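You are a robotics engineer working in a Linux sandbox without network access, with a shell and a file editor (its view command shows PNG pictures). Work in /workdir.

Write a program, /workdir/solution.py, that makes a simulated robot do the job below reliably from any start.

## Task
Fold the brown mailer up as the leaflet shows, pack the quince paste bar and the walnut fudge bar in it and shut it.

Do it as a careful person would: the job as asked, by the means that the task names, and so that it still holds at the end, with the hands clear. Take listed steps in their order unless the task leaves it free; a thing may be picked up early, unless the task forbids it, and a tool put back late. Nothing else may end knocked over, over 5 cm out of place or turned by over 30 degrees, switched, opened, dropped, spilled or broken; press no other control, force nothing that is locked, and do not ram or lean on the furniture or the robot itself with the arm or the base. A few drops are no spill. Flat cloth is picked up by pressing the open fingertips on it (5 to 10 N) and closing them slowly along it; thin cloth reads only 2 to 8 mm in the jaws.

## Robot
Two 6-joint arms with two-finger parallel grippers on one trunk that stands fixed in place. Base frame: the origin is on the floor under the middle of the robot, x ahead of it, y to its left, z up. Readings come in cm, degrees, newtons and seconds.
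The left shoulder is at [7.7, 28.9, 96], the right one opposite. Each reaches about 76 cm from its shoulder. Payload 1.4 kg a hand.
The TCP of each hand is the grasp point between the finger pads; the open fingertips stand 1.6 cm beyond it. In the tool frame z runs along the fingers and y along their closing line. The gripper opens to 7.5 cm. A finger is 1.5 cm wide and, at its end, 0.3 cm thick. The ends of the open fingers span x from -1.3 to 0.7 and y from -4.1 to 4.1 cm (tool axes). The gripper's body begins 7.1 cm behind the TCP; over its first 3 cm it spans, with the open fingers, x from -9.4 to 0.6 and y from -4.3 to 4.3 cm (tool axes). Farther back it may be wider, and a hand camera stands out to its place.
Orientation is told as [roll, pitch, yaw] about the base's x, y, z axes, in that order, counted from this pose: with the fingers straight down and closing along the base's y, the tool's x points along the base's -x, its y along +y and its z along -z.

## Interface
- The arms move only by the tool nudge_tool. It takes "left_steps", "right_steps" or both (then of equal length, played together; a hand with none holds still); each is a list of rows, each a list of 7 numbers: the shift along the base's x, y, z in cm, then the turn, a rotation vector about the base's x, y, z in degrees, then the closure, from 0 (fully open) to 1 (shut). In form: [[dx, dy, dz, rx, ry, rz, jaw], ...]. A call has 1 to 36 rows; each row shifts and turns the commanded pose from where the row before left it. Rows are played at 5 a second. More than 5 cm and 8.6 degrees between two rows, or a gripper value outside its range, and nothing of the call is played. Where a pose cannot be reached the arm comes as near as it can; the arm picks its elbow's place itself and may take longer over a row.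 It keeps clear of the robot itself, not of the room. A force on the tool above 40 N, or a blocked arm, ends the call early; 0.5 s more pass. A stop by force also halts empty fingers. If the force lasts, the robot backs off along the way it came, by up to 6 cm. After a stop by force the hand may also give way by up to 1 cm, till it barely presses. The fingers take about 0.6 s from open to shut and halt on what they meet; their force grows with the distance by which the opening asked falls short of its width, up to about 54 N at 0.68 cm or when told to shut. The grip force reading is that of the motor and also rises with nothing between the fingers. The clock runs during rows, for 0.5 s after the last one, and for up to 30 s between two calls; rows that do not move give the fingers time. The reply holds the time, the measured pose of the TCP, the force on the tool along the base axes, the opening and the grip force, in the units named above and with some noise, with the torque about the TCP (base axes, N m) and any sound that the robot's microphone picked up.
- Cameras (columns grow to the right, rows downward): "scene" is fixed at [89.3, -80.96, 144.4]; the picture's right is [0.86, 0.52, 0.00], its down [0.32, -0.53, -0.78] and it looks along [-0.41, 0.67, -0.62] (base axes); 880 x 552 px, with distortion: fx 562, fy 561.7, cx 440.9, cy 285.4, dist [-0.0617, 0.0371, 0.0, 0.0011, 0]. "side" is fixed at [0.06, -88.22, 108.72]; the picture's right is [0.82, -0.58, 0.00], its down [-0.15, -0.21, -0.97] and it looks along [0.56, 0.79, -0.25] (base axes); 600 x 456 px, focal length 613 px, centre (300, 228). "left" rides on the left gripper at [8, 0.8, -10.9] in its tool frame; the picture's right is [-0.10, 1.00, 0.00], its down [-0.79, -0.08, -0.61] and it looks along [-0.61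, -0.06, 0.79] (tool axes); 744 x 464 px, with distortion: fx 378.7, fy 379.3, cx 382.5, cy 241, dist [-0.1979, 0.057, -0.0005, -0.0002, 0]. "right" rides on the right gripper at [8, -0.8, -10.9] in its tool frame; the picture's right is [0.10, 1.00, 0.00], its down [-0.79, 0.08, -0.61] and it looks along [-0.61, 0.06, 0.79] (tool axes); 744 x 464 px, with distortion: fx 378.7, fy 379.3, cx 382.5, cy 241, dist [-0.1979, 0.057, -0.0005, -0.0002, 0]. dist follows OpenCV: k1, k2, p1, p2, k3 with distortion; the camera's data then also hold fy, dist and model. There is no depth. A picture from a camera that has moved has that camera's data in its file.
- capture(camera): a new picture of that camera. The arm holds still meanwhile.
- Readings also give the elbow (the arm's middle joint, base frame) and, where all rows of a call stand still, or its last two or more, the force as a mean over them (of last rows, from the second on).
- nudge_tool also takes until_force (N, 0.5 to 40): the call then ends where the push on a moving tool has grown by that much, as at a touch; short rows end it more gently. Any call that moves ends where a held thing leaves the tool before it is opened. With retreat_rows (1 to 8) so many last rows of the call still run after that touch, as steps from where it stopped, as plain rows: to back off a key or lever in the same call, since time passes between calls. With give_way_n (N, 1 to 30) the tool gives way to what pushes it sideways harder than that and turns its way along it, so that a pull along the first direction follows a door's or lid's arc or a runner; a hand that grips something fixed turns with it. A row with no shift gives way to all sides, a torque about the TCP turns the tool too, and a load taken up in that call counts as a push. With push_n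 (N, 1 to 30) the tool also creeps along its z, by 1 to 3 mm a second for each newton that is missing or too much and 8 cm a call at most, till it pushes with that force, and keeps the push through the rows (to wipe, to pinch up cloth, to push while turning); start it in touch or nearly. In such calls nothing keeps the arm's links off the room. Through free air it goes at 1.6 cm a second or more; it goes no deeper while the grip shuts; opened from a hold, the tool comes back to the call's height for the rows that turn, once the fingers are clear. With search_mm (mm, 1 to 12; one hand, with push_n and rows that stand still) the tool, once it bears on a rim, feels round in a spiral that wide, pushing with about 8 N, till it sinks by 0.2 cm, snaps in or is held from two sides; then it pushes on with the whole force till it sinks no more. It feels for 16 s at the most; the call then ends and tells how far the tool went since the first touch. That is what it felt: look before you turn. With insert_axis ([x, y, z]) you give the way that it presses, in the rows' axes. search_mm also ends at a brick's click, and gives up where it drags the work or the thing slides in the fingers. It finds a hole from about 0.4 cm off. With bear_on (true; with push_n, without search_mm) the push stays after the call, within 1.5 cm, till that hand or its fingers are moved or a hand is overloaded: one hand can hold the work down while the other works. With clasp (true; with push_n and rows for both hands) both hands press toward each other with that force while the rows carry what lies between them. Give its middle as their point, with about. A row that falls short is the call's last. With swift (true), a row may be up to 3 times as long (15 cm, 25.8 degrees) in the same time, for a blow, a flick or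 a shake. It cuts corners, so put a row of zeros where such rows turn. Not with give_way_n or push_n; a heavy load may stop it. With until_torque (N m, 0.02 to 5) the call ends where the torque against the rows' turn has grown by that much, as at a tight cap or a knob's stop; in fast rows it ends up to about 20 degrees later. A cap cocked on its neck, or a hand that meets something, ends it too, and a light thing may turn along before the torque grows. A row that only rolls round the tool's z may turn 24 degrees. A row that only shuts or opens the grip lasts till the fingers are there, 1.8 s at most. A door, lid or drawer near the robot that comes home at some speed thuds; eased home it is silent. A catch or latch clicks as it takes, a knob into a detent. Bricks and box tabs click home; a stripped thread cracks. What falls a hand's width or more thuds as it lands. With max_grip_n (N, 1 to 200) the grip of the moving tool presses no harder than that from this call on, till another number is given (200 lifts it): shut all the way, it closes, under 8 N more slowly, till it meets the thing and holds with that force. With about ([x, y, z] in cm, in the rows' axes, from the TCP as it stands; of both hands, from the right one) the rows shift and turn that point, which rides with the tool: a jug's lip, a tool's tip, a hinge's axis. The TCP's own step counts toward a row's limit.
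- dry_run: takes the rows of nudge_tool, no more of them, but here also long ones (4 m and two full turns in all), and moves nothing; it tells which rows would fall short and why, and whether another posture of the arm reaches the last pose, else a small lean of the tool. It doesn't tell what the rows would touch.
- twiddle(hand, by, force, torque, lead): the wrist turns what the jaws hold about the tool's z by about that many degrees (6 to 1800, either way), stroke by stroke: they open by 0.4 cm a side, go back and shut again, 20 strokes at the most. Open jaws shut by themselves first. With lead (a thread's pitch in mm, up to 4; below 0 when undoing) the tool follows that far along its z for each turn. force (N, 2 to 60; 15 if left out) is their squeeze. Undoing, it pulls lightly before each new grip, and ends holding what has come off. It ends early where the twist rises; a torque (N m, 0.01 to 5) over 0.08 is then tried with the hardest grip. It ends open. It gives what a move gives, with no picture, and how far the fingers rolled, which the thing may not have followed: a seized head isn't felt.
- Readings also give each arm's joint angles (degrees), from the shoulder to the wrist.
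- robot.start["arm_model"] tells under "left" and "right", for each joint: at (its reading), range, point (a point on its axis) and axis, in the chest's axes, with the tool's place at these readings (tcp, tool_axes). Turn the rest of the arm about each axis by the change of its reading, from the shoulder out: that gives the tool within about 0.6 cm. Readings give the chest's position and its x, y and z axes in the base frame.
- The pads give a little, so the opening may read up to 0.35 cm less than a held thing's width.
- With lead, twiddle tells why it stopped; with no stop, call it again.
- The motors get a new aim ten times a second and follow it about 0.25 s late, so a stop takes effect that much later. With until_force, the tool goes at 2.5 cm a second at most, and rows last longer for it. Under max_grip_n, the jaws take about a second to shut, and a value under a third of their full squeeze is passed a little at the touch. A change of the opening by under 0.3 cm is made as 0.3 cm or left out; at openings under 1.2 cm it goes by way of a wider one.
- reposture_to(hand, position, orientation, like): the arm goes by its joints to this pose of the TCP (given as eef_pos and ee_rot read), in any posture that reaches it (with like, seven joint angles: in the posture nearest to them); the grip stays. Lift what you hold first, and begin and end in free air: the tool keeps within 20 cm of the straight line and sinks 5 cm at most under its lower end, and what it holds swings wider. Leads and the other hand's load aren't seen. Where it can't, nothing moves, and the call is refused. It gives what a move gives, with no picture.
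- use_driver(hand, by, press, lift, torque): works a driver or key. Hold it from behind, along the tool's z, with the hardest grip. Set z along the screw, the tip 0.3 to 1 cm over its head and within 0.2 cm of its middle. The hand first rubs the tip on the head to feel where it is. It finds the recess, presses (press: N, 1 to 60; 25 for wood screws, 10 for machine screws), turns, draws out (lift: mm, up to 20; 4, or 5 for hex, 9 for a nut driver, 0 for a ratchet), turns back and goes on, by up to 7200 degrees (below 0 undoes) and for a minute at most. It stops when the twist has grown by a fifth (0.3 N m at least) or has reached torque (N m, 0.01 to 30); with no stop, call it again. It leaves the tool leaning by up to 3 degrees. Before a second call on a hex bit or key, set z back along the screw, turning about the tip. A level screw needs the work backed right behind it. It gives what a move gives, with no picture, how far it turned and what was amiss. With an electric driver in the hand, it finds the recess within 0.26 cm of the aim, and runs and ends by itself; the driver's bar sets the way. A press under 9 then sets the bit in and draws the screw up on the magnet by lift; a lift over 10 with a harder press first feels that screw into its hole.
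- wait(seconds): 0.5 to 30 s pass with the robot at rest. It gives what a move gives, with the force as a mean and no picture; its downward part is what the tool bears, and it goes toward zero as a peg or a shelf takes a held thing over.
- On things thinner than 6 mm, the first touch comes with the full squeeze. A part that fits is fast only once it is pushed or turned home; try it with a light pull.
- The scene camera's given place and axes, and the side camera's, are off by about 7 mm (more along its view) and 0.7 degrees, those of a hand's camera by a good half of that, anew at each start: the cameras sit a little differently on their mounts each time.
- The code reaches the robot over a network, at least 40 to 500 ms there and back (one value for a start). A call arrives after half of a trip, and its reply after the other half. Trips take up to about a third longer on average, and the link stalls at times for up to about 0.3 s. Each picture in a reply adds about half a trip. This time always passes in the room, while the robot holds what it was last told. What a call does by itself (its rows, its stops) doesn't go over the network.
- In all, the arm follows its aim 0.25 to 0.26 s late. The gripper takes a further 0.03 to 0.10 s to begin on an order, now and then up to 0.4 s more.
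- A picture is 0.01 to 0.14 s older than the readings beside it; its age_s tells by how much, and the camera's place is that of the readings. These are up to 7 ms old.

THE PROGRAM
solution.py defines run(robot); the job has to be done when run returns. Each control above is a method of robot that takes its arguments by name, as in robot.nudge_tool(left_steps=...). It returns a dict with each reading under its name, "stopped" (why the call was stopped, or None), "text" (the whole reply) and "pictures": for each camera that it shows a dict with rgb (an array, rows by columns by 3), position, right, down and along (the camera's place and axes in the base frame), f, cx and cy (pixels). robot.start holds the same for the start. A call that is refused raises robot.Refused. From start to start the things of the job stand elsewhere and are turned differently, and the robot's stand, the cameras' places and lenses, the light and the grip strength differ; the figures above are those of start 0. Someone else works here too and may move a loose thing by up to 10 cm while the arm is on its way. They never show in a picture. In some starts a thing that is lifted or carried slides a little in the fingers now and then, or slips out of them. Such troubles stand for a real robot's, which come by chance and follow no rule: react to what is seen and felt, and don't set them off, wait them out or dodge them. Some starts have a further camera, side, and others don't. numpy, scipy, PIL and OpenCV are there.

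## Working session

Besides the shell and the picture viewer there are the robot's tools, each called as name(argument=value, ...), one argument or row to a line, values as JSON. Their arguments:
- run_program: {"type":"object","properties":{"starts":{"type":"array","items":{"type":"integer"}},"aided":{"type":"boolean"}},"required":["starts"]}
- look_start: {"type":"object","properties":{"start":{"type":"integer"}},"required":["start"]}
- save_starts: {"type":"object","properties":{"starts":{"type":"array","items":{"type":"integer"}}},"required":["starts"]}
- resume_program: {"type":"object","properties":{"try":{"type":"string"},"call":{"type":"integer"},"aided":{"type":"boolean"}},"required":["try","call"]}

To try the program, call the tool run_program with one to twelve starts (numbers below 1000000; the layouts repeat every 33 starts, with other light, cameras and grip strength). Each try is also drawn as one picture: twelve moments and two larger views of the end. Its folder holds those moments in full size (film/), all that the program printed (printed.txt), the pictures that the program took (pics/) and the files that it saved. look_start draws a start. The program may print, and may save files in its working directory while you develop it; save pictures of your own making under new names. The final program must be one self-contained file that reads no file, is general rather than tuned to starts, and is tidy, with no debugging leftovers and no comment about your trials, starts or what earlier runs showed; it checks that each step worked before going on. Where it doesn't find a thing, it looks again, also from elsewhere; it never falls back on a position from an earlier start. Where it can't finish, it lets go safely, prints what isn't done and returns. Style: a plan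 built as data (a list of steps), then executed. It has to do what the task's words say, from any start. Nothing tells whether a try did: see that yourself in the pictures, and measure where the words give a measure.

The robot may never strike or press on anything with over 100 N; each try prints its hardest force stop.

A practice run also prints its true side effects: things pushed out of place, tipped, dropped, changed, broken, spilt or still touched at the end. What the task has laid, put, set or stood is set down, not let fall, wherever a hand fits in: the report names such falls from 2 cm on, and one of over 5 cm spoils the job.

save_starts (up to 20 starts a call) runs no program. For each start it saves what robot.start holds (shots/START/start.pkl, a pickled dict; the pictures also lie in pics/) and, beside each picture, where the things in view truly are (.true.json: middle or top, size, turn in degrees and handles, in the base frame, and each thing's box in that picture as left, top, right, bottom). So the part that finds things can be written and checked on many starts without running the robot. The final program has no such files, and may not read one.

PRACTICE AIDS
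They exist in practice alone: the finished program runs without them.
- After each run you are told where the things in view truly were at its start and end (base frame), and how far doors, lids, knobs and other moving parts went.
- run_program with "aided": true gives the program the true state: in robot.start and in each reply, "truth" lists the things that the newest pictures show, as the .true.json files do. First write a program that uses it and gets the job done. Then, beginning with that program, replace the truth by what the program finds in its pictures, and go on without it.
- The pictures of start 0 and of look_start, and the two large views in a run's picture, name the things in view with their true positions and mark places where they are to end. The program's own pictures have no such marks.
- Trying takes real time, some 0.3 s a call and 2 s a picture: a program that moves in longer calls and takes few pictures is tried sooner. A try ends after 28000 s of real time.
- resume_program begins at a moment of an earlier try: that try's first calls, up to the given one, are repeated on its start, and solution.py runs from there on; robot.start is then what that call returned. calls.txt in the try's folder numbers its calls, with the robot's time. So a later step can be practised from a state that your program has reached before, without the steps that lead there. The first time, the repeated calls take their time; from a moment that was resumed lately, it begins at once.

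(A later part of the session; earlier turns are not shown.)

```bash
cd /workdir; cat src/40_sight.py
```

```text
# ---------------------------------------------------------------- seeing

# How a colour differs from the table's: the rise of its warmth, and the rise and fall of its greenness.
COLOURS = {"brown": ((0, 0.4), (-0.15, -0.09, 0.09, 0.15)),
           "red": ((0.3, 0.6), (-3, -2, -0.3, -0.2)),
           "yellow": ((0.3, 0.55), (0.07, 0.12, 2, 3))}


class Picture:
    """A picture with its camera's lens and place, what the arms hide in it, and its colours."""

    def __init__(self, camera, shot, belief):
        self.camera = camera
        self.reading = pose(shot["position"], squared(np.stack([shot["right"], shot["down"], shot["along"]], 1)))
        if camera in HANDS:
            self.arm = copy(belief.arms[camera])
            self.reading = self.arm.flex @ self.reading
        self.focal = vec(shot["f"], shot.get("fy", shot["f"]))
        self.centre = vec(shot["cx"], shot["cy"])
        self.dist = np.asarray(shot.get("dist", np.zeros(5)), float)
        self.smooth = cv2.GaussianBlur(shot["rgb"].astype(np.float32), (0, 0), 0.8)
        self.place = belief.camera_place(self, belief.state)
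        self.hidden = self.covered([part for arm in belief.arms.values() for part in arm.parts(arm.name != camera)], 13)
        self.standing = self.outline({name: panel for name, panel in belief.poses().items() if panel[2, 2] < 0.9})
        colour, brightness = self.table_colour()
        red, green, blue = np.moveaxis(np.log(self.smooth / colour + 0.02), -1, 0)
        self.warmth, self.greenness = red - blue, green - (red + blue) / 2
        # Deep shadows are lit by the card beside them and take on its colour.
        dark = cv2.dilate((self.smooth.mean(2) < brightness / 4).astype(np.uint8), np.ones((3, 3), np.uint8))
        self.card = np.where(dark, np.nan, self.likeness("brown"))
        self.shade = np.where(self.hidden, np.nan, np.log(self.smooth.sum(2) + 30))

    def project(self, points, place=None):
        place = self.place if place is None else place
        seen = (points - place[:3, 3]) @ place[:3, :3]
        flat = np.clip(seen[..., :2] / np.maximum(seen[..., 2:], 0.5), -3, 3)
        x, y = flat[..., 0], flat[..., 1]
        k1, k2, p1, p2 = self.dist[:4]
        r2 = np.minimum(x * x + y * y, 3)
        radial = 1 + k1 * r2 + k2 * r2 * r2
        return np.stack([x * radial + 2 * p1 * x * y + p2 * (r2 + 2 * x * x),
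                         y * radial + p1 * (r2 + 2 * y * y) + 2 * p2 * x * y], -1) * self.focal + self.centre

    def covered(self, solids, margin=1):
        """The pixels behind convex solids, each given by points on it."""
        mask = np.zeros(self.smooth.shape[:2], np.uint8)
        for points in solids:
            points = points[(points - self.place[:3, 3]) @ self.place[:3, 2] > 2]
            if len(points) > 2:
                fill(mask, cv2.convexHull(self.project(points).astype(np.float32)))
        return cv2.dilate(mask, np.ones((margin, margin), np.uint8))

    def outline(self, poses):
        """The pixels behind panels of the mailer."""
        mask = np.zeros(self.smooth.shape[:2], np.uint8)
        for name, face in product(poses, (-1, 1)):
            fill(mask, self.project(carry(poses[name], PANELS[name].rim + UP * face * BOARD / 2)))
        return mask

    def table_colour(self):
        pixels = self.project(np.mgrid[22:66:1.5, -55:55:1.5, TABLE:TABLE + 1].reshape(3, -1).T)
        pixels = pixels[sample(self.hidden, pixels, 1) == 0].astype(int)
        colours = self.smooth[pixels[:, 1], pixels[:, 0]] + 1
        warmth = np.log(colours[:, 0] / colours[:, 2])
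        plain = (abs(warmth) < 0.33) & (colours.mean(1) > 50) & (colours.max(1) < 250)
        if plain.sum() < 10:
            return vec(150, 150, 150), 0
        grey = colours[plain & (warmth < np.percentile(warmth[plain], 20) + 0.1)]
        return np.median(grey / grey.mean(1, keepdims=True), 0) * 150, np.median(grey)

    def likeness(self, colour):
        """How much each pixel has this colour, from 0 to 1; not a number where the arms hide it."""
        warm, green = COLOURS[colour]
        like = np.interp(self.warmth, warm, (0, 1)) * np.interp(self.greenness, green, (0, 1, 1, 0))
        return np.where(self.hidden, np.nan, like).astype(np.float32)

    def likenesses(self, colour):
        """The likeness to a colour: without thin lines, as it is, and with the yellow that glare has washed out."""
        like = self.likeness(colour)
        solid = cv2.morphologyEx(np.nan_to_num(like), cv2.MORPH_OPEN, np.ones((3, 3), np.uint8))
        washed = (self.smooth[..., 1] > 232) & (self.greenness + self.warmth / 2 > 0.06) & (colour == "yellow")
        return np.minimum(like, solid), like, np.maximum(like, washed)


def sample(image, pixels, outside=0.0, order=1):
    return map_coordinates(image, [pixels[..., 1], pixels[..., 0]], order=order, cval=outside, output=np.float32)


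def search(views, middle, span, steps, rounds):
    """The place (x, y, yaw) at which a thing best matches its colour, and how well, from 0 to 1.

    Each view is a picture, its likeness to the colour, points that should have the colour and points that should not.
    """
    def match(places):
        total, seen = np.zeros((2, len(places))), np.zeros((2, len(places)))
        spin, shift = np.exp(1j * np.radians(places[:, 2:])), places[:, :1] + 1j * places[:, 1:2]
        for picture, like, *groups in views:
            for i, points in enumerate(groups):
                flat = (points[:, 0] + 1j * points[:, 1]) * spin + shift
                world = np.stack([flat.real, flat.imag, np.broadcast_to(TABLE + points[:, 2], flat.shape)], -1)
                values = sample(like, picture.project(world), np.nan, 0)
                total[i] += np.nansum(values - 0.5, 1) / len(points)
                seen[i] += np.isfinite(values).mean(1)
        return total[0] / (seen[0] + 0.15) - total[1] / (seen[1] + 0.15)

    def grid(span, steps):
        return np.array(list(product(*[step * np.arange(-(half // step), half // step + 1)
                                       for half, step in zip(span, steps)])))

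    places, steps = middle + grid(span, steps), vec(*steps)
    for _ in range(rounds):
        scores = np.concatenate([match(part) for part in np.array_split(places, 1 + len(places) // 2000)])
        order, steps = np.argsort(-scores), steps / 2
        best = places[order[0]], scores[order[0]]
        places = np.unique((places[order[:12], None] + grid(steps * 1.01, steps)).reshape(-1, 3), axis=0)
    return best


class Belief:
    """What is known, and how well, of the arms' flaws, the scene camera, the mailer's place and its creases."""
    FLAWS = {"left": slice(0, 18), "right": slice(18, 36)}
    SCENE, PLACE, ANGLES = slice(36, 42), slice(42, 45), slice(45, 61)
    JITTER = {"left": slice(61, 67), "right": slice(67, 73), "scene": slice(73, 79)}

    def __init__(self, arms):
        self.arms = arms
        spread = np.r_[FLAW_SPREAD, FLAW_SPREAD, [0.8] * 6, [2, 2, 3], [0.2] * len(CREASES), [0.1] * 18]
        self.state, self.doubt = np.zeros(len(spread)), np.diag(spread ** 2)
        self.jitter = 1.0
        self.loose = []             # the creases that may have moved unnoticed

    @property
    def place(self):
        return self.state[self.PLACE]

    def index(self, crease):
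        return self.ANGLES.start + CREASES.index(crease)

    def angle(self, crease):
        return self.state[self.index(crease)]

    def spread(self, crease):
        return self.doubt[self.index(crease), self.index(crease)] ** 0.5

    def poses(self, state=None):
        state = self.state if state is None else state
        return panel_poses(state[self.PLACE], state[self.ANGLES])

    def reset(self, where, values, spread):
        """Forget some of the state and put a guess in its stead."""
        self.state[where] = values
        self.doubt[where, :] = self.doubt[:, where] = 0
        index = np.arange(len(self.state))[where]
        self.doubt[index, index] = np.square(spread)

    def guess(self, crease, angle, spread):
        self.reset(self.index(crease), angle, spread)

    def fix(self, crease, angle):
        self.guess(crease, angle, 0.3)
        self.loose = [name for name in self.loose if name != crease]

    def loosen(self, shift, yaw):
        """Allow for the mailer's having moved, and its bent creases."""
        self.doubt[self.PLACE, self.PLACE] += np.diag(vec(shift, shift, yaw) ** 2)
        for crease in self.loose:
            self.doubt[self.index(crease), self.index(crease)] += 2 * (abs(self.angle(crease)) > 5)

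    def settle(self):
        """Stop learning the errors of the arms and cameras, which the flat blank shows best."""
        self.reset(slice(0, 42), self.state[:42].copy(), 0.001)
        self.jitter, self.loose = 2.0, [crease for crease in CREASES if "top" not in crease]

    def camera_place(self, picture, state):
        jitter = shifted(state[self.JITTER[picture.camera]])
        if picture.camera not in HANDS:
            return picture.reading @ shifted(state[self.SCENE]) @ jitter
        flaws = state[self.FLAWS[picture.camera]]
        return picture.arm.correction(picture.arm.joints, flaws) @ picture.reading @ shifted(flaws[12:]) @ jitter

    def camera_slope(self, picture, state):
        """How the camera shifts and turns with each number of the state."""
        slope, numbers = np.zeros((6, len(state))), np.arange(len(state))
        here = self.camera_place(picture, state)
        for i in np.r_[numbers[self.FLAWS.get(picture.camera, self.SCENE)], numbers[self.JITTER[picture.camera]]]:
            there = self.camera_place(picture, state + 0.1 * (numbers == i))
            slope[:, i] = 10 * np.r_[there[:3, 3] - here[:3, 3], np.radians(turn_between(here[:3, :3], there[:3, :3]))]
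        return slope

    def find(self, pictures, span, steps):
        """Search around the believed place for the mailer as it is now folded."""
        poses, views = self.poses(), []
        to_floor = np.linalg.inv(poses["floor"])
        inner, outer = (np.vstack([carry(poses[name], (panel.rim + np.cross(panel.along, UP) * gap)[1::4])
                                   for name, panel in PANELS.items() if panel.reach > 2]) for gap in (-1.3, 1.6))
        flat = abs(self.state[self.ANGLES]).max() < 10
        for picture in pictures:
            free = np.array([not is_card(point) for point in carry(to_floor, outer)]) if flat \
                else sample(picture.outline(poses), picture.project(outer)) == 0
            views.append((picture, picture.card, carry(to_floor, inner[::2]), carry(to_floor, outer[free])))
        self.reset(self.PLACE, search(views, self.place, span, steps, 4)[0], (1, 1, 3))

    def edge_slopes(self, picture, camera_slope, poses, points, owners, normals):
        """By how many pixels each edge point moves outward with each number of the state."""
        pixels = picture.project(points)
        pull = np.stack([((picture.project(points + 0.01 * axis) - pixels) * normals).sum(1) * 100
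                         for axis in np.eye(3)], 1)
        slopes = -np.c_[pull, np.cross(points - picture.place[:3, 3], pull)] @ camera_slope
        slopes[:, self.PLACE] = np.c_[pull[:, :2], np.radians(np.cross(points - poses["floor"][:3, 3], pull)[:, 2])]
        for name in set(owners):
            own = owners == name
            for crease in hangs_on(name):
                pivot, axis = carry(poses[crease], PANELS[crease].pivot), poses[crease][:3, :3] @ PANELS[crease].axis
                slopes[own, self.index(crease)] = np.radians(np.cross(points[own] - pivot, pull[own]) @ axis)
        return slopes

    def fit(self, pictures):
        """Fit the state to the mailer's outline. Gives it with its doubt, and how many edge points are seen and met."""
        for camera, where in self.JITTER.items():
            self.reset(where, 0, self.jitter * (0.2 if camera == "scene" else 1) * np.repeat((0.07, 0.12), 3))
        state, sure = self.state.copy(), np.linalg.inv(self.doubt)
        views = [(picture, self.camera_slope(picture, state)) for picture in pictures]
        for reach in (48, 32, 20, 12, 8, 5, 4, 3):
            poses, edges = self.poses(state), []
            for picture, camera_slope in views:
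                picture.place = self.camera_place(picture, state)
                points, owners, pixels, normals = silhouette(picture, poses)
                slopes = self.edge_slopes(picture, camera_slope, poses, points, owners, normals)
                leeway = np.minimum(reach, 3 + 3 * np.sqrt(((slopes @ self.doubt) * slopes).sum(1)))
                edges.append((slopes, *find_edges(picture.card, pixels, normals, leeway)))
            slopes, offsets, clear, found = map(np.concatenate, zip(*edges))
            start = state.copy()
            for softness in np.geomspace(max(1, reach / 2), max(0.8, reach / 10), 6):
                misses = offsets - slopes @ (state - start)
                weights = found / (1 + (misses / softness) ** 2) / max(2, reach / 4) ** 2
                evidence = (slopes.T * weights) @ slopes
                state = start + np.linalg.solve(sure + evidence,
                                                slopes.T @ (weights * offsets) + sure @ (self.state - start))
        return state, np.linalg.inv(sure + evidence), clear.sum(), (found & (abs(misses) < 2)).sum()

    def scanned(self, pictures, state):
        """A copy of this belief, with each crease tried at all its angles and set where its edges are clearly seen."""
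        trial, state, angles = copy(self), state.copy(), np.arange(-48, 150, 2.0)
        trial.state, trial.doubt = self.state.copy(), self.doubt.copy()
        for crease in self.loose:
            poses, index = self.poses(state), self.index(crease)
            scores = sum(edge_scores(picture, poses, crease, angles - state[index]) for picture in pictures)
            surprise = (angles - self.angle(crease)) / max(2, self.spread(crease))
            best = np.argmax(scores - np.minimum(surprise ** 2 / 2, 14))
            if scores[best] > 4 and (self.spread(crease) > 2.5 or abs(surprise[best]) > 4):
                trial.guess(crease, angles[best], 2.5)
                state[index] = angles[best]
        return trial

    def learn(self, pictures):
        """Take up what the pictures show, if the mailer's outline is met in them."""
        state, doubt, seen, met = self.fit(pictures)
        if self.loose and met > 0.3 * seen:
            state, doubt, seen, met = self.scanned(pictures, state).fit(pictures)
        if met < max(50, 0.52 * seen):
            return False
        self.accept(state, doubt)
        return True

    def accept(self, state, doubt):
        self.state, self.doubt = state, (doubt + doubt.T) / 2
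        for name, arm in self.arms.items():
            arm.flaws = state[self.FLAWS[name]].copy()

    def see_fingertips(self, picture):
        """Learn how a hand's camera sits on its mount from where it shows the two fingertips."""
        mount = np.arange(len(self.state))[self.FLAWS[picture.camera]][12:]
        for side in (-1, 1):
            corner = carry(picture.arm.reading, (0.62, side * (picture.arm.opening / 2 + 0.1), 1.58))
            expected = picture.project(corner, picture.reading @ shifted(self.state[mount]))
            seen = find_fingertip(picture, expected)
            if seen is None:
                continue
            slopes = np.zeros((2, len(self.state)))
            for i, change in zip(mount, 0.1 * np.eye(6)):
                moved = picture.project(corner, picture.reading @ shifted(self.state[mount] + change))
                slopes[:, i] = 10 * (moved - expected)
            doubt = slopes @ self.doubt @ slopes.T + 2.5 ** 2 * np.eye(2)
            if (seen - expected) @ np.linalg.solve(doubt, seen - expected) < 12:
                gain = self.doubt @ slopes.T @ np.linalg.inv(doubt)
                self.accept(self.state + gain @ (seen - expected), self.doubt - gain @ slopes @ self.doubt)


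def silhouette(picture, poses):
    """The mailer's edges that stand against the background: points, panels, pixels and outward normals."""
    points, owners, alongs, outs = [], [], [], []
    for (name, panel), face in product(PANELS.items(), (-1, 1)):
        axes, rim = poses[name][:3, :3], carry(poses[name], panel.rim + UP * face * BOARD / 2)
        out, sight = np.cross(panel.along, UP) @ axes.T, rim - picture.place[:3, 3]
        keep = ((sight * out).sum(1) * (sight @ axes[:, 2] * face) < 0) & (sight @ picture.place[:3, 2] > 3)
        points.append(rim[keep])
        owners += [name] * keep.sum()
        alongs.append(panel.along[keep] @ axes.T)
        outs.append(out[keep] + axes[:, 2] * face)
    points, alongs, outs = np.vstack(points), np.vstack(alongs), np.vstack(outs)
    pixels = picture.project(points)
    normals = unit(picture.project(points + 0.05 * alongs) - pixels) @ [[0, 1], [-1, 0]]
    normals *= np.sign(((picture.project(points + 0.05 * outs) - pixels) * normals).sum(1, keepdims=True))
    free = sample(picture.outline(poses), pixels[:, None] + normals[:, None] * [[2.5], [4.5]], 1).max(1) < 0.5
    return points[free], np.array(owners)[free], pixels[free], normals[free]


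def edge_scores(picture, poses, crease, turns):
    """For each further turn of a crease, how well the edges that it carries are seen, against card or background."""
    moving = [name for name in PANELS if crease in hangs_on(name)]
    pivot, axis = carry(poses[crease], PANELS[crease].pivot), poses[crease][:3, :3] @ PANELS[crease].axis
    spins = np.array([turn(axis * angle) for angle in turns])
    rims = np.concatenate([carry(poses[name], panel.rim + [0 * panel.along, 0.9 * panel.along,
                                                           0.8 * np.cross(UP, panel.along)])[:, ::2]
                           for name, panel in PANELS.items() if name in moving], 1)
    points, ahead, within = (rims[:, None] - pivot) @ spins.swapaxes(1, 2) + pivot
    eye, hidden = picture.place[:3, 3], False
    for name, panel in PANELS.items():
        eyes, seen = (((eye - pivot) @ spins + pivot)[:, None], rims[0]) if name in moving else (eye, points)
        flatten = np.linalg.inv(poses[name])
        hidden = hidden | panel.hides(carry(flatten, eyes), carry(flatten, seen))
    pixels = picture.project(points)
    along = picture.project(ahead) - pixels
    across = pixels + np.arange(-3, 4)[:, None, None, None] * (unit(along) @ [[0, 1], [-1, 0]])
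    shade, card = sample(picture.shade, across, np.nan), sample(picture.card, across, np.nan)
    step = np.maximum(abs(shade[2:] - shade[:-2]) / 0.15 * np.minimum(1, 1.5 * card.max(0)),
                      abs(card[2:] - card[:-2]) / 0.35)
    edge = (np.minimum(step, 1) * vec(0.6, 0.9, 1, 0.9, 0.6)[:, None, None]).max(0)
    bare = sample(picture.card, picture.project(within), np.nan) < 0.25
    scores = np.nansum((edge - 0.35 - 0.5 * bare) * np.minimum(1, np.linalg.norm(along, axis=-1) / 6) * ~hidden, 1)
    return np.where(points[..., 2].min(1) > TABLE - 0.8, scores, -np.inf)


def find_edges(card, pixels, normals, leeway):
    """Along each normal, the offset of the likeliest step from card to background; whether in view; whether found."""
    reach = int(leeway.max(initial=1)) + 5
    steps = np.arange(-reach, reach + 1)
    line = sample(card, pixels[:, None] + steps[:, None] * normals[:, None], np.nan)
    drop = (line[:, :-6] + line[:, 1:-5] + line[:, 2:-4] - line[:, 4:-2] - line[:, 5:-1] - line[:, 6:]) / 3
    steps, rows = steps[3:-3], np.arange(len(pixels))
    clear = np.isfinite(drop[:, reach - 3])
    drop = np.nan_to_num(drop)
    best = np.argmax(drop * np.clip(1 - 0.4 * (steps / leeway[:, None]) ** 2, 0, 1), 1).clip(1, len(steps) - 2)
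    before, peak, after = drop[rows, best - 1], drop[rows, best], drop[rows, best + 1]
    offsets = steps[best] + np.clip(0.5 * (before - after) / np.minimum(before - 2 * peak + after, -1e-3), -1, 1)
    return offsets, clear, (peak > 0.35) & (abs(offsets) <= leeway)


def find_fingertip(picture, expected):
    """The top of the dark finger near a pixel, or None."""
    x, y = (expected - 25).astype(int)
    patch = picture.smooth[y:y + 60, x:x + 51].max(2)
    dark, behind = np.percentile(patch[50:], 15), np.percentile(patch[:8], 20)
    _, labels = cv2.connectedComponents((patch < (dark + behind) / 2).astype(np.uint8))
    rows, columns = np.nonzero(labels == np.bincount(labels[-1][labels[-1] > 0], minlength=2).argmax())
    if behind < dark + 35 or not len(rows) or rows.min() == 0 or np.ptp(columns[rows <= rows.min() + 3]) > 12:
        return None
    return vec(x + columns[rows <= rows.min() + 2].mean(), y + rows.min() - 0.5)
```

```bash
cd /workdir; cat src/50_body.py src/55_looking.py src/70_lid.py src/80_plan.py
```

```text
# ---------------------------------------------------------------- moving

class Body:
    """The robot with what it believes: moves the hands to true poses and takes pictures."""

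    def __init__(self, robot):
        self.robot = robot
        self.arms = {name: Arm(name, robot.start) for name in HANDS}
        self.belief = Belief(self.arms)
        self.sounds, self.pictures = [], []
        self.depth = None               # how far from the robot the blank is to be folded
        self.bars = {}                  # each bar's place as last seen
        self.done = set()               # what was heard or felt to be done

    def read(self, reply):
        for arm in self.arms.values():
            arm.read(reply)
        self.sounds.append(reply.get("heard", ""))

    def heard(self, sound):
        return sound in "".join(self.sounds)

    def wait(self, seconds):
        self.read(self.robot.wait(seconds=seconds))

    def picture(self, camera):
        reply = self.robot.capture(camera=camera)
        self.sounds.append(reply.get("heard", ""))
        return Picture(camera, reply["pictures"][camera], self.belief)

    def look(self, *cameras, shift=0.6, yaw=2.0):
        """Fit the belief to new pictures, searching if the mailer is not where it was. Gives how far it moved."""
        belief, before = self.belief, self.belief.place.copy()
        self.pictures = [self.picture(camera) for camera in ("scene",) + (cameras or HANDS)]
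        belief.loosen(shift, yaw)
        if not belief.learn(self.pictures):
            belief.find(self.pictures, (14, 14, 45), (2, 2, 9))
            if not belief.learn(self.pictures):
                belief.reset(Belief.PLACE, before, (2, 2, 5))
                raise Trouble("the mailer is not to be seen")
        return np.linalg.norm((belief.place - before) * (1, 1, 0.2))

    def regain(self):
        """A stop or a row that falls short shifts the robot's command: set it anew. The hands must be in free air."""
        for arm in self.arms.values():
            if np.linalg.norm(arm.tip(arm.aim.at) - arm.aim.point) > 0.6:
                tilt = Rotation.from_matrix(arm.command[:3, :3] @ FINGERS_DOWN).as_euler("xyz", degrees=True)
                self.read(self.robot.reposture_to(hand=arm.name, position=arm.command[:3, 3].tolist(),
                                                  orientation=tilt.tolist(), like=np.insert(arm.asked, 2, 0).tolist()))

    def reaches(self, routes, margin=2.5):
        for hand, route in routes.items():
            arm = self.arms[hand]
            joints = arm.posture(route[0])[0]
            for aim in route:
                joints, miss = arm.solve(aim, joints)
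                ahead, _, height = carry(aim.pose(), CAMERA)
                cramped = ahead < np.interp(height, (85, 90), (20, 17))     # the camera would meet the trunk
                if miss > 0.05 or abs(joints - arm.limits).min() < margin or cramped:
                    return False
        return True

    def travel(self, aims, pace=3.5, rest=0):
        """Go through free air, turning the tools the way round that their wrists allow; straight, where that can be."""
        def route(arm, aim, straight):
            last, vias = arm.posture(aim)[0], []
            for share in np.linspace(0, 1, 5 if straight else 9)[1:-1]:
                joints = arm.goal + (last - arm.goal) * share
                tool = arm.foot(arm.flaws) @ arm.chain(joints + arm.flaws[:6])[0]
                via = replace(arm.aim.toward(aim, share), axes=tool[:3, :3])
                joints, miss = arm.solve(via, joints)
                if not straight or miss > 0.1 or abs(joints - arm.limits).min() < 6:
                    via = replace(via, point=carry(tool, via.at))
                vias.append(via)
            return vias + [aim]

        try:
            self.move({hand: route(self.arms[hand], aim, True) for hand, aim in aims.items()}, pace, rest)
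        except OutOfReach:
            self.move({hand: route(self.arms[hand], aim, False) for hand, aim in aims.items()}, pace, rest)

    def move(self, routes, pace=2.0, rest=0, **options):
        """Take hands through their aims in step with each other, by `pace` cm a row, and slow down at the end."""
        routes = {hand: [route] if isinstance(route, Aim) else route for hand, route in routes.items()}
        arms = [self.arms[hand] for hand in routes]
        saved = [(arm.aim, arm.goal, arm.lead) for arm in arms]
        commands, legs = [], list(zip(*routes.values()))
        try:
            for number, leg in enumerate(legs, 1):
                count = max(rows_between(arm.aim, aim, pace) for arm, aim in zip(arms, leg))
                shares = np.arange(1, count + 1) / count
                for share in np.r_[shares[:-1], 1 - 0.25 / count, 1] if number == len(legs) else shares:
                    aims = [arm.aim.toward(aim, share) for arm, aim in zip(arms, leg)]
                    commands.append([(arm.command_for(aim), aim.jaw) for arm, aim in zip(arms, aims)])
                for arm, aim in zip(arms, leg):
                    arm.aim = aim
        except OutOfReach:
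            for arm, state in zip(arms, saved):
                arm.aim, arm.goal, arm.lead = state
            raise
        self.play(arms, commands + commands[-1:] * rest, **options)

    def set_jaws(self, hand, opening):
        """Ask for an opening in one step: on something thin, how far it falls short of its width sets the squeeze."""
        arm = self.arms[hand]
        arm.aim = replace(arm.aim, jaw=closure(opening))
        self.play([arm], [[(arm.asked, arm.aim.jaw)]] * 4, max_grip_n=200)

    def play(self, arms, commands, **options):
        """Send the hands' commands as rows, in as few calls as they fit in."""
        rows, states = {f"{arm.name}_steps": [] for arm in arms}, []
        for command in commands:
            goals = [arm.chain(joints)[0] for arm, (joints, _) in zip(arms, command)]
            steps = [np.r_[goal[:3, 3] - arm.command[:3, 3], turn_between(arm.command[:3, :3], goal[:3, :3])]
                     for arm, goal in zip(arms, goals)]
            parts = 1 + int(max(max(np.linalg.norm(step[:3]) / 4.9, np.linalg.norm(step[3:]) / 8.4) for step in steps))
            for arm, step, goal, (joints, jaw) in zip(arms, steps, goals, command):
                arm.command, arm.asked, arm.jaw = goal, joints, float(np.clip(jaw, 0, 1))
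                rows[f"{arm.name}_steps"] += [[*(step / parts).tolist(), arm.jaw]] * parts
            states += [[(arm.command, arm.asked) for arm in arms]] * parts
        played, missed = 0, 0
        while played < len(states):
            reply = self.robot.nudge_tool(**{key: own[played:played + 36] for key, own in rows.items()}, **options)
            short = next((reply[key] for key in reply if "out of reach" in key), "")
            last_row = re.search(r"row (\d+).*short by ([\d.]+)", short)
            played += int(last_row[1]) if last_row else 36
            missed += float(last_row[2]) if last_row else 0
            if reply["stopped"] or missed > 1.5:
                self.take_stop(reply, {} if reply["stopped"] else dict(zip(arms, states[played - 1])))
                if "held thing left" in str(reply["stopped"]):
                    return
                raise Trouble(f"the move was cut short ({reply['stopped'] or short})")
            self.read(reply)

    def take_stop(self, reply, short_row):
        """A row that falls short stays the command; after any other stop, both hands' commands are where they are."""
        for arm in short_row or self.arms.values():
            arm.asked = short_row[arm][1] if short_row else np.array(reply[f"{arm.name}_joint angles"])[JOINTS]
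            arm.read(reply)
            arm.command = short_row[arm][0] if short_row else arm.reading
            arm.aim_here()
        self.read(reply)

    def trace(self, routes, pace=0.5, rest=0, leeway=4.0, most=(4, 4, 2.5)):
        """Push hands from aim to aim, and after each aim make up for what they fell short of it, up to `most`."""
        leads = {hand: np.zeros(3) for hand in routes}
        for aims in zip(*routes.values()):
            self.move({hand: aim.moved(leads[hand], aim.force) for hand, aim in zip(routes, aims)}, pace, rest)
            for hand, aim in zip(routes, aims):
                miss = aim.point - self.arms[hand].tip(aim.at)
                if np.linalg.norm(miss) > leeway:
                    raise Trouble(f"the {hand} hand has strayed from its way")
                leads[hand] = np.clip(leads[hand] + 0.8 * miss, -vec(*most), most)

    def at(self, u, v, z):
        """A point given in the mailer's axes."""
        return carry(self.belief.poses()["floor"], (u, v, z))

    def way(self, u, v, z):
        """A direction given in the mailer's axes."""
        return turn(UP * self.belief.place[2]) @ vec(u, v, z)

    def panel(self, name, angles=()):
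        """A panel's pose, with some creases at other angles than they are believed to be."""
        return panel_poses(self.belief.place, [dict(angles).get(c, self.belief.angle(c)) for c in CREASES])[name]

    def local(self, point):
        return carry(np.linalg.inv(self.belief.poses()["floor"]), point)


def rows_between(first, second, pace):
    distance = np.linalg.norm(carry(first.pose(), second.at) - second.point)
    twist = np.linalg.norm(turn_between(first.axes, second.axes))
    return int(np.ceil(max(distance / pace, twist / 7, np.linalg.norm(second.force - first.force) / 4,
                           abs(second.jaw - first.jaw) * 3, 0.1)))


def leaning(lean, toward, camera):
    """A tool that leans from upright toward one level direction, with its camera toward another."""
    upright = np.stack([unit(camera), np.cross(-UP, unit(camera)), -UP], 1)
    return turn(np.cross(UP, unit(toward)) * lean) @ upright


def bearing(degrees):
    return vec(cos(degrees), sin(degrees), 0)


def pad(axes, toward, opening=FULL_OPENING):
    """The inner corner of the fingertip that lies toward a direction, in the tool's axes."""
    return TIP + (0, np.sign(axes[:, 1] @ toward) * opening / 2, 0)


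def level(vector):
    return vector * (1, 1, 0)


def withdrawn(aim, distance):
    return aim.moved(-distance * aim.axes[:, 2])


def viewpoint(target, direction, distance, rise):
    """The aim at which a hand's camera sees a target, clear of the open fingers, from this direction and rise."""
    tool = leaning(70 - rise, direction, direction)
    return Aim(target + distance * (cos(rise) * direction + sin(rise) * UP) + tool @ (TIP - CAMERA), tool, 0)


# ---------------------------------------------------------------- looking round

VIEWS = ((115, 45, 42), (135, 44, 52), (85, 38, 50))        # bearing, distance and rise of the hands' cameras


def watching(body, hand, side, distance, rise):
    """The aim from which a hand's camera overlooks the mailer."""
    middle, way = np.clip(body.at(0, 0, 3), (40, -10, 0), (47, 10, 100)), bearing(-SIDE[hand] * side)
    return viewpoint(middle + 4 * way, way, distance, rise)


def stand_back(body):
    """Take both hands clear of the mailer and look at it, from one side after another till it is seen."""
    for view in VIEWS:
        with suppress(Trouble):
            body.travel({hand: watching(body, hand, *view) for hand in HANDS}, rest=1)
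            body.regain()
            return body.look()
    raise Trouble("the mailer is not to be seen")


def survey(body):
    """Find the flat blank on the table, and from close views of it learn the errors of the arms and cameras."""
    belief = body.belief
    for side, distance, rise in VIEWS:
        body.travel({hand: viewpoint(vec(44, 0, TABLE), bearing(-SIDE[hand] * side), distance + 7, rise)
                     for hand in HANDS}, rest=1)
        pictures = [body.picture(camera) for camera in ("scene",) + HANDS]
        belief.reset(Belief.PLACE, (43, 0, 0), 1)
        belief.find(pictures, (21, 30, 180), (3, 3, 10))
        if belief.learn(pictures):
            break
    else:
        raise Trouble("the mailer is not to be seen")
    body.depth = np.clip(belief.place[0] - 3, 38, 43)
    middle = np.clip(body.at(0, 6, 0), (38, -4, 0), (46, 4, 100))
    for x, y, z, lean, toward, camera in ((-4, 15, 14, 5, 0, 180), (-2, 12, 10, 40, 90, 180), (2, 14, 9, 30, 160, 200),
                                          (0, 16, 15, 15, 90, 100), (-3, 13, 9, 35, 100, 110)):
        body.travel({hand: Aim(middle + (x, -s * y, z), leaning(lean, bearing(-s * toward), bearing(-s * camera)), 0)
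                     for hand, s in SIDE.items()}, rest=2)
        pictures = [body.picture(hand) for hand in HANDS]
        for picture in pictures:
            belief.see_fingertips(picture)
        if not belief.learn(pictures):
            body.look()
    body.done.add("survey")


# ---------------------------------------------------------------- shutting the lid

def slanting(out, up, lean):
    """A tool that lies in a panel's plane and leans outward from `up`, its camera on the outer side."""
    along, across = -sin(lean) * out - cos(lean) * up, cos(lean) * out - sin(lean) * up
    return np.stack([across, np.cross(along, across), along], 1)


def tuck_grip(body, hand, tuck, lid, press=0.0, jaw=1):
    """The aim at which a hand pinches the tuck flap and presses down through the lid, so that the box stays put."""
    place = body.panel("tuck flap", {"tuck flap": max(tuck, 8 - lid), "lid": lid})
    tool = slanting(place[:3, 0] * SIDE[hand], place[:3, 1], 38)
    return Aim(carry(place, spot("tuck flap", 1.6, 0)), tool, jaw, -press * UP)


def pinch_tuck(body, hand):
    angles = body.belief.angle("tuck flap"), body.belief.angle("lid")
    first = tuck_grip(body, hand, *angles, jaw=0.4)
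    body.travel({hand: withdrawn(first, 6).moved(body.way(SIDE[hand] * 10, 0, 0))})
    body.move({hand: [withdrawn(first, 6), first]}, pace=1.5)
    body.move({hand: tuck_grip(body, hand, *angles)}, rest=4, max_grip_n=20)


def release_tuck(body, hand, tuck, lid):
    body.move({hand: [tuck_grip(body, hand, tuck, lid), tuck_grip(body, hand, tuck, lid, jaw=0.6)]}, pace=0.5, rest=2)
    clear = withdrawn(body.arms[hand].aim, 7)
    body.move({hand: [clear, clear.moved(body.way(SIDE[hand] * 15, -4, 0))]})
    body.belief.guess("tuck flap", tuck, 8)
    body.belief.guess("lid", lid, 8)


def fold_wing(body, hand):
    """Sweep a wing forward and squeeze it against the lid, so far that it springs back to square."""
    name, holder, place = f"{hand} wing", OTHER[hand], body.panel("lid", {"lid": 0})
    tool = slanting(place[:3, 0] * SIDE[hand], place[:3, 1], 60) @ turn(180 * UP)

    def fork(now, share, opening=None):
        point, opening = vec(SIDE[hand] * 12.3, 18.4, -0.2), opening or 2.3 + 4.1 * sin(np.clip(now, -20, 90))
        push = pressing(body, name, {name: now, "lid": 0}, point, tool)
        return replace(push, jaw=closure(opening), at=pad(tool, place[:3, 2], opening), force=push.force * share)

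    pinch_tuck(body, holder)
    body.move({holder: tuck_grip(body, holder, 0, 0, 8)}, pace=0.5)
    start = min(body.belief.angle(name) - 25, 60)
    first = fork(start, 0)
    body.travel({hand: withdrawn(first, 4.5)})
    body.move({hand: first})
    sweep = [fork(now, 0.6) for now in np.linspace(start + 35, 128, 6)]
    body.trace({hand: sweep + [fork(138, 0.5, 3.8), fork(150, 0.3, 2.3)]}, rest=1)
    body.wait(5)
    body.move({hand: [fork(130, 0.2, 4.5), fork(100, 0), fork(70, 0)]}, pace=0.8)
    body.move({hand: body.arms[hand].aim.moved(body.way(SIDE[hand] * 12, 0, 3))})
    release_tuck(body, holder, 0, 0)
    body.belief.guess(name, 90, 8)


def crease_tuck(body, hand="right"):
    """Bend the tuck flap forward past square."""
    pinch_tuck(body, hand)
    steps = np.linspace((body.belief.angle("tuck flap"), -3), (95, -15), 26)
    body.move({hand: [tuck_grip(body, hand, *step, 5.5) for step in steps]}, pace=0.5)
    body.wait(2.5)
    body.move({hand: tuck_grip(body, hand, 75, -8, 4)}, pace=0.5)
    release_tuck(body, hand, 52, 0)


def crease_lid(body, hand="right"):
    """Take the lid forward by its tuck flap, till its wings are in the box."""
    pinch_tuck(body, hand)
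    body.trace({hand: [tuck_grip(body, hand, *step, 3) for step in ((48, 12), (45, 22), (42, 29), (38, 35))]}, rest=2)
    body.wait(3)
    body.move({hand: tuck_grip(body, hand, 43, 26)}, pace=0.5)
    release_tuck(body, hand, 48, 16)


def back_box(body, hand):
    """Set a finger against the middle of the back wall, nudging the box a little to be sure of the touch."""
    out, back = body.way(SIDE[hand], 0, 0), body.way(0, 1, 0)
    tool = turn(UP * 11 * SIDE[hand]) @ turn(body.way(-8, 0, 0)) @ leaning(45, out, -out)
    touch = Aim(body.at(-SIDE[hand] * 1.5, 6.3, 4.6), tool, 1)
    body.travel({hand: touch.moved(14 * out + 2 * back + 2 * UP)})
    body.move({hand: [touch.moved(3 * out + 2.2 * back + UP), touch.moved(2 * back)]})
    body.move({hand: touch}, pace=0.4, rest=2)


def tuck_in(body, opening=3.7):
    """With one finger on the tuck flap and one on the lid, steer the flap inside the front wall and shut the lid."""
    hand = hand_toward(body.way(0, -1, 0))
    back_box(body, OTHER[hand])
    body.look(shift=1, yaw=4)
    out, arm, backer = body.way(SIDE[hand], 0, 0), body.arms[hand], body.arms[OTHER[hand]]
    backing = replace(backer.aim, point=backer.tip())

    def tool_for(lid):
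        return turn(body.way(max(lid - 34, 12), 0, 0)) @ leaning(18, out, out)

    def fork(now, lid):
        angles = {"tuck flap": now, "lid": lid}
        push = pressing(body, "tuck flap", angles, spot("tuck flap", 3.3, 0, 0.35), tool_for(lid))
        return replace(push, jaw=closure(opening), at=pad(push.axes, body.way(0, -1, 0), opening),
                       force=push.force * np.interp(now, (55, 105), (0, 1)))

    def cap(lid, push, opening=6.5):
        place, tool = body.panel("lid", {"lid": lid}), tool_for(min(lid, 70))
        return Aim(carry(place, spot("lid", 8.2, 0, 0.35)), tool, closure(opening), push * place[:3, 2],
                   pad(tool, UP, opening))

    first = fork(body.belief.angle("tuck flap") - 15, body.belief.angle("lid"))
    body.travel({hand: withdrawn(first, 4)})
    body.move({hand: first}, pace=1.5)
    forks = [fork(*step) for step in ((54, 26), (59, 37), (67, 45), (80, 47), (95, 49), (107, 51), (112, 52),
                                      (112, 58), (111, 64), (109, 70), (109, 70))]
    body.trace({hand: forks, backer.name: [backing.moved(0, -0.7 * level(aim.force)) for aim in forks]}, rest=1)
    body.move({hand: [cap(71, 2, opening), cap(72, 2)], backer.name: [backing, backing.moved(body.way(0, 1, 0))]},
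              pace=0.5)
    body.move({hand: [cap(80, 3), cap(90, 4), cap(92, 10)]}, pace=0.5, rest=25)
    home = arm.tip(arm.aim.at)[2] < arm.aim.point[2] + 0.9
    for name, angle in (("lid", 91 if home else 65), ("tuck flap", 88 if home else 100)):
        body.belief.guess(name, angle, 1.5 if home else 12)
    ease_off(body, {hand: 8 * UP, backer.name: -8 * backing.axes[:, 2]})
    body.belief.loosen(1, 4)


# ---------------------------------------------------------------- the plan

def folded(least, *creases):
    return lambda body: min(map(body.belief.angle, creases)) >= least


def noted(what):
    return lambda body: what in body.done


def placed(goal, leeway):
    return lambda body: (abs(gap_to(body, goal(body))) < leeway).all()


@dataclass
class Step:
    goal: str
    action: Callable
    check: Callable
    tries: int = 3
    needs: "Step" = None        # a step that is carried out again before each try, if its check no longer holds


IN_PLACE = Step("put the mailer back in its place", turn_by_front_wall, placed(lambda body: FACING, (2, 2.8, 6)))

PLAN = [
    Step("find the mailer", survey, noted("survey"), 2),
    *(Step(f"clear the {bar.name} out of the way", partial(clear_bar, bar=bar), partial(out_of_the_way, bar=bar), 5)
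      for bar in (QUINCE, FUDGE)),
    Step("lay the blank crosswise", slide_blank, placed(crosswise, (1.8, 2.5, 7)), 10),
    Step("raise the front wall", raise_front_wall, folded(50, "front wall"), 4),
    Step("raise the back wall", raise_back_wall, folded(52, "back wall"), 4),
    Step("stand both walls upright", squeeze_walls, folded(78, "front wall", "back wall")),
    Step("turn the mailer to face the robot", turn_by_front_wall, placed(lambda body: FACING, (1.5, 2.5, 5)), 5),
    *(Step(f"fold the {hand} ears in", partial(fold_ears, hand=hand),
           folded(EAR_FOLDED, f"{hand} front ear", f"{hand} back ear"), 3, IN_PLACE) for hand in HANDS),
    *(Step(f"fold and lock the {hand} side wall", partial(fold_side, hand=hand), noted(f"{hand} lock"), 4, IN_PLACE)
      for hand in reversed(HANDS)),
    *(Step(f"pack the {bar.name}", partial(pack_bar, bar=bar), noted(bar), 4, IN_PLACE) for bar in (QUINCE, FUDGE)),
    *(Step(f"fold the {hand} wing", partial(fold_wing, hand=hand), folded(82, f"{hand} wing"), 3, IN_PLACE)
      for hand in HANDS),
    Step("fold the tuck flap", crease_tuck, folded(38, "tuck flap"), 3, IN_PLACE),
    Step("tip the lid forward", crease_lid, folded(9, "lid")),
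    Step("shut the lid", tuck_in, folded(85, "lid")),
]


def let_go(body):
    """Take the push off both hands, set down what they carry, open their jaws and draw them out."""
    for hand, arm in body.arms.items():
        free = Aim(arm.tip(), arm.true_pose()[:3, :3], arm.jaw)
        with suppress(Trouble, body.robot.Refused):
            body.move({hand: free}, rest=2)
            if arm.jaw == 1 and arm.opening > 3:
                body.move({hand: free.moved((TABLE + 0.3 - free.point[2]) * UP)}, pace=0.5, until_force=6)
    for hand, arm in body.arms.items():
        free = Aim(arm.tip(), arm.true_pose()[:3, :3], 0.8 if arm.opening < 0.5 else 0)
        with suppress(Trouble, body.robot.Refused):
            body.move({hand: free}, rest=3)
            body.move({hand: withdrawn(free, 10)})


def carry_out(body, step):
    """Try a step, and stand back and look after each try, till its check holds."""
    for _ in range(step.tries):
        if step.check(body):
            break
        if step.needs:
            carry_out(body, step.needs)
        try:
            step.action(body)
        except (Trouble, body.robot.Refused) as trouble:
            print(f"{step.goal}: {trouble}")
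            let_go(body)
        stand_back(body)
    return step.check(body)


def run(robot):
    body = Body(robot)
    for number, step in enumerate(PLAN):
        try:
            if carry_out(body, step):
                continue
        except (Trouble, robot.Refused) as trouble:
            print(f"{step.goal}: {trouble}")
            let_go(body)
        print("Not done:", "; ".join(step.goal for step in PLAN[number:]))
        return
    print("The mailer is folded, packed and shut.")
```

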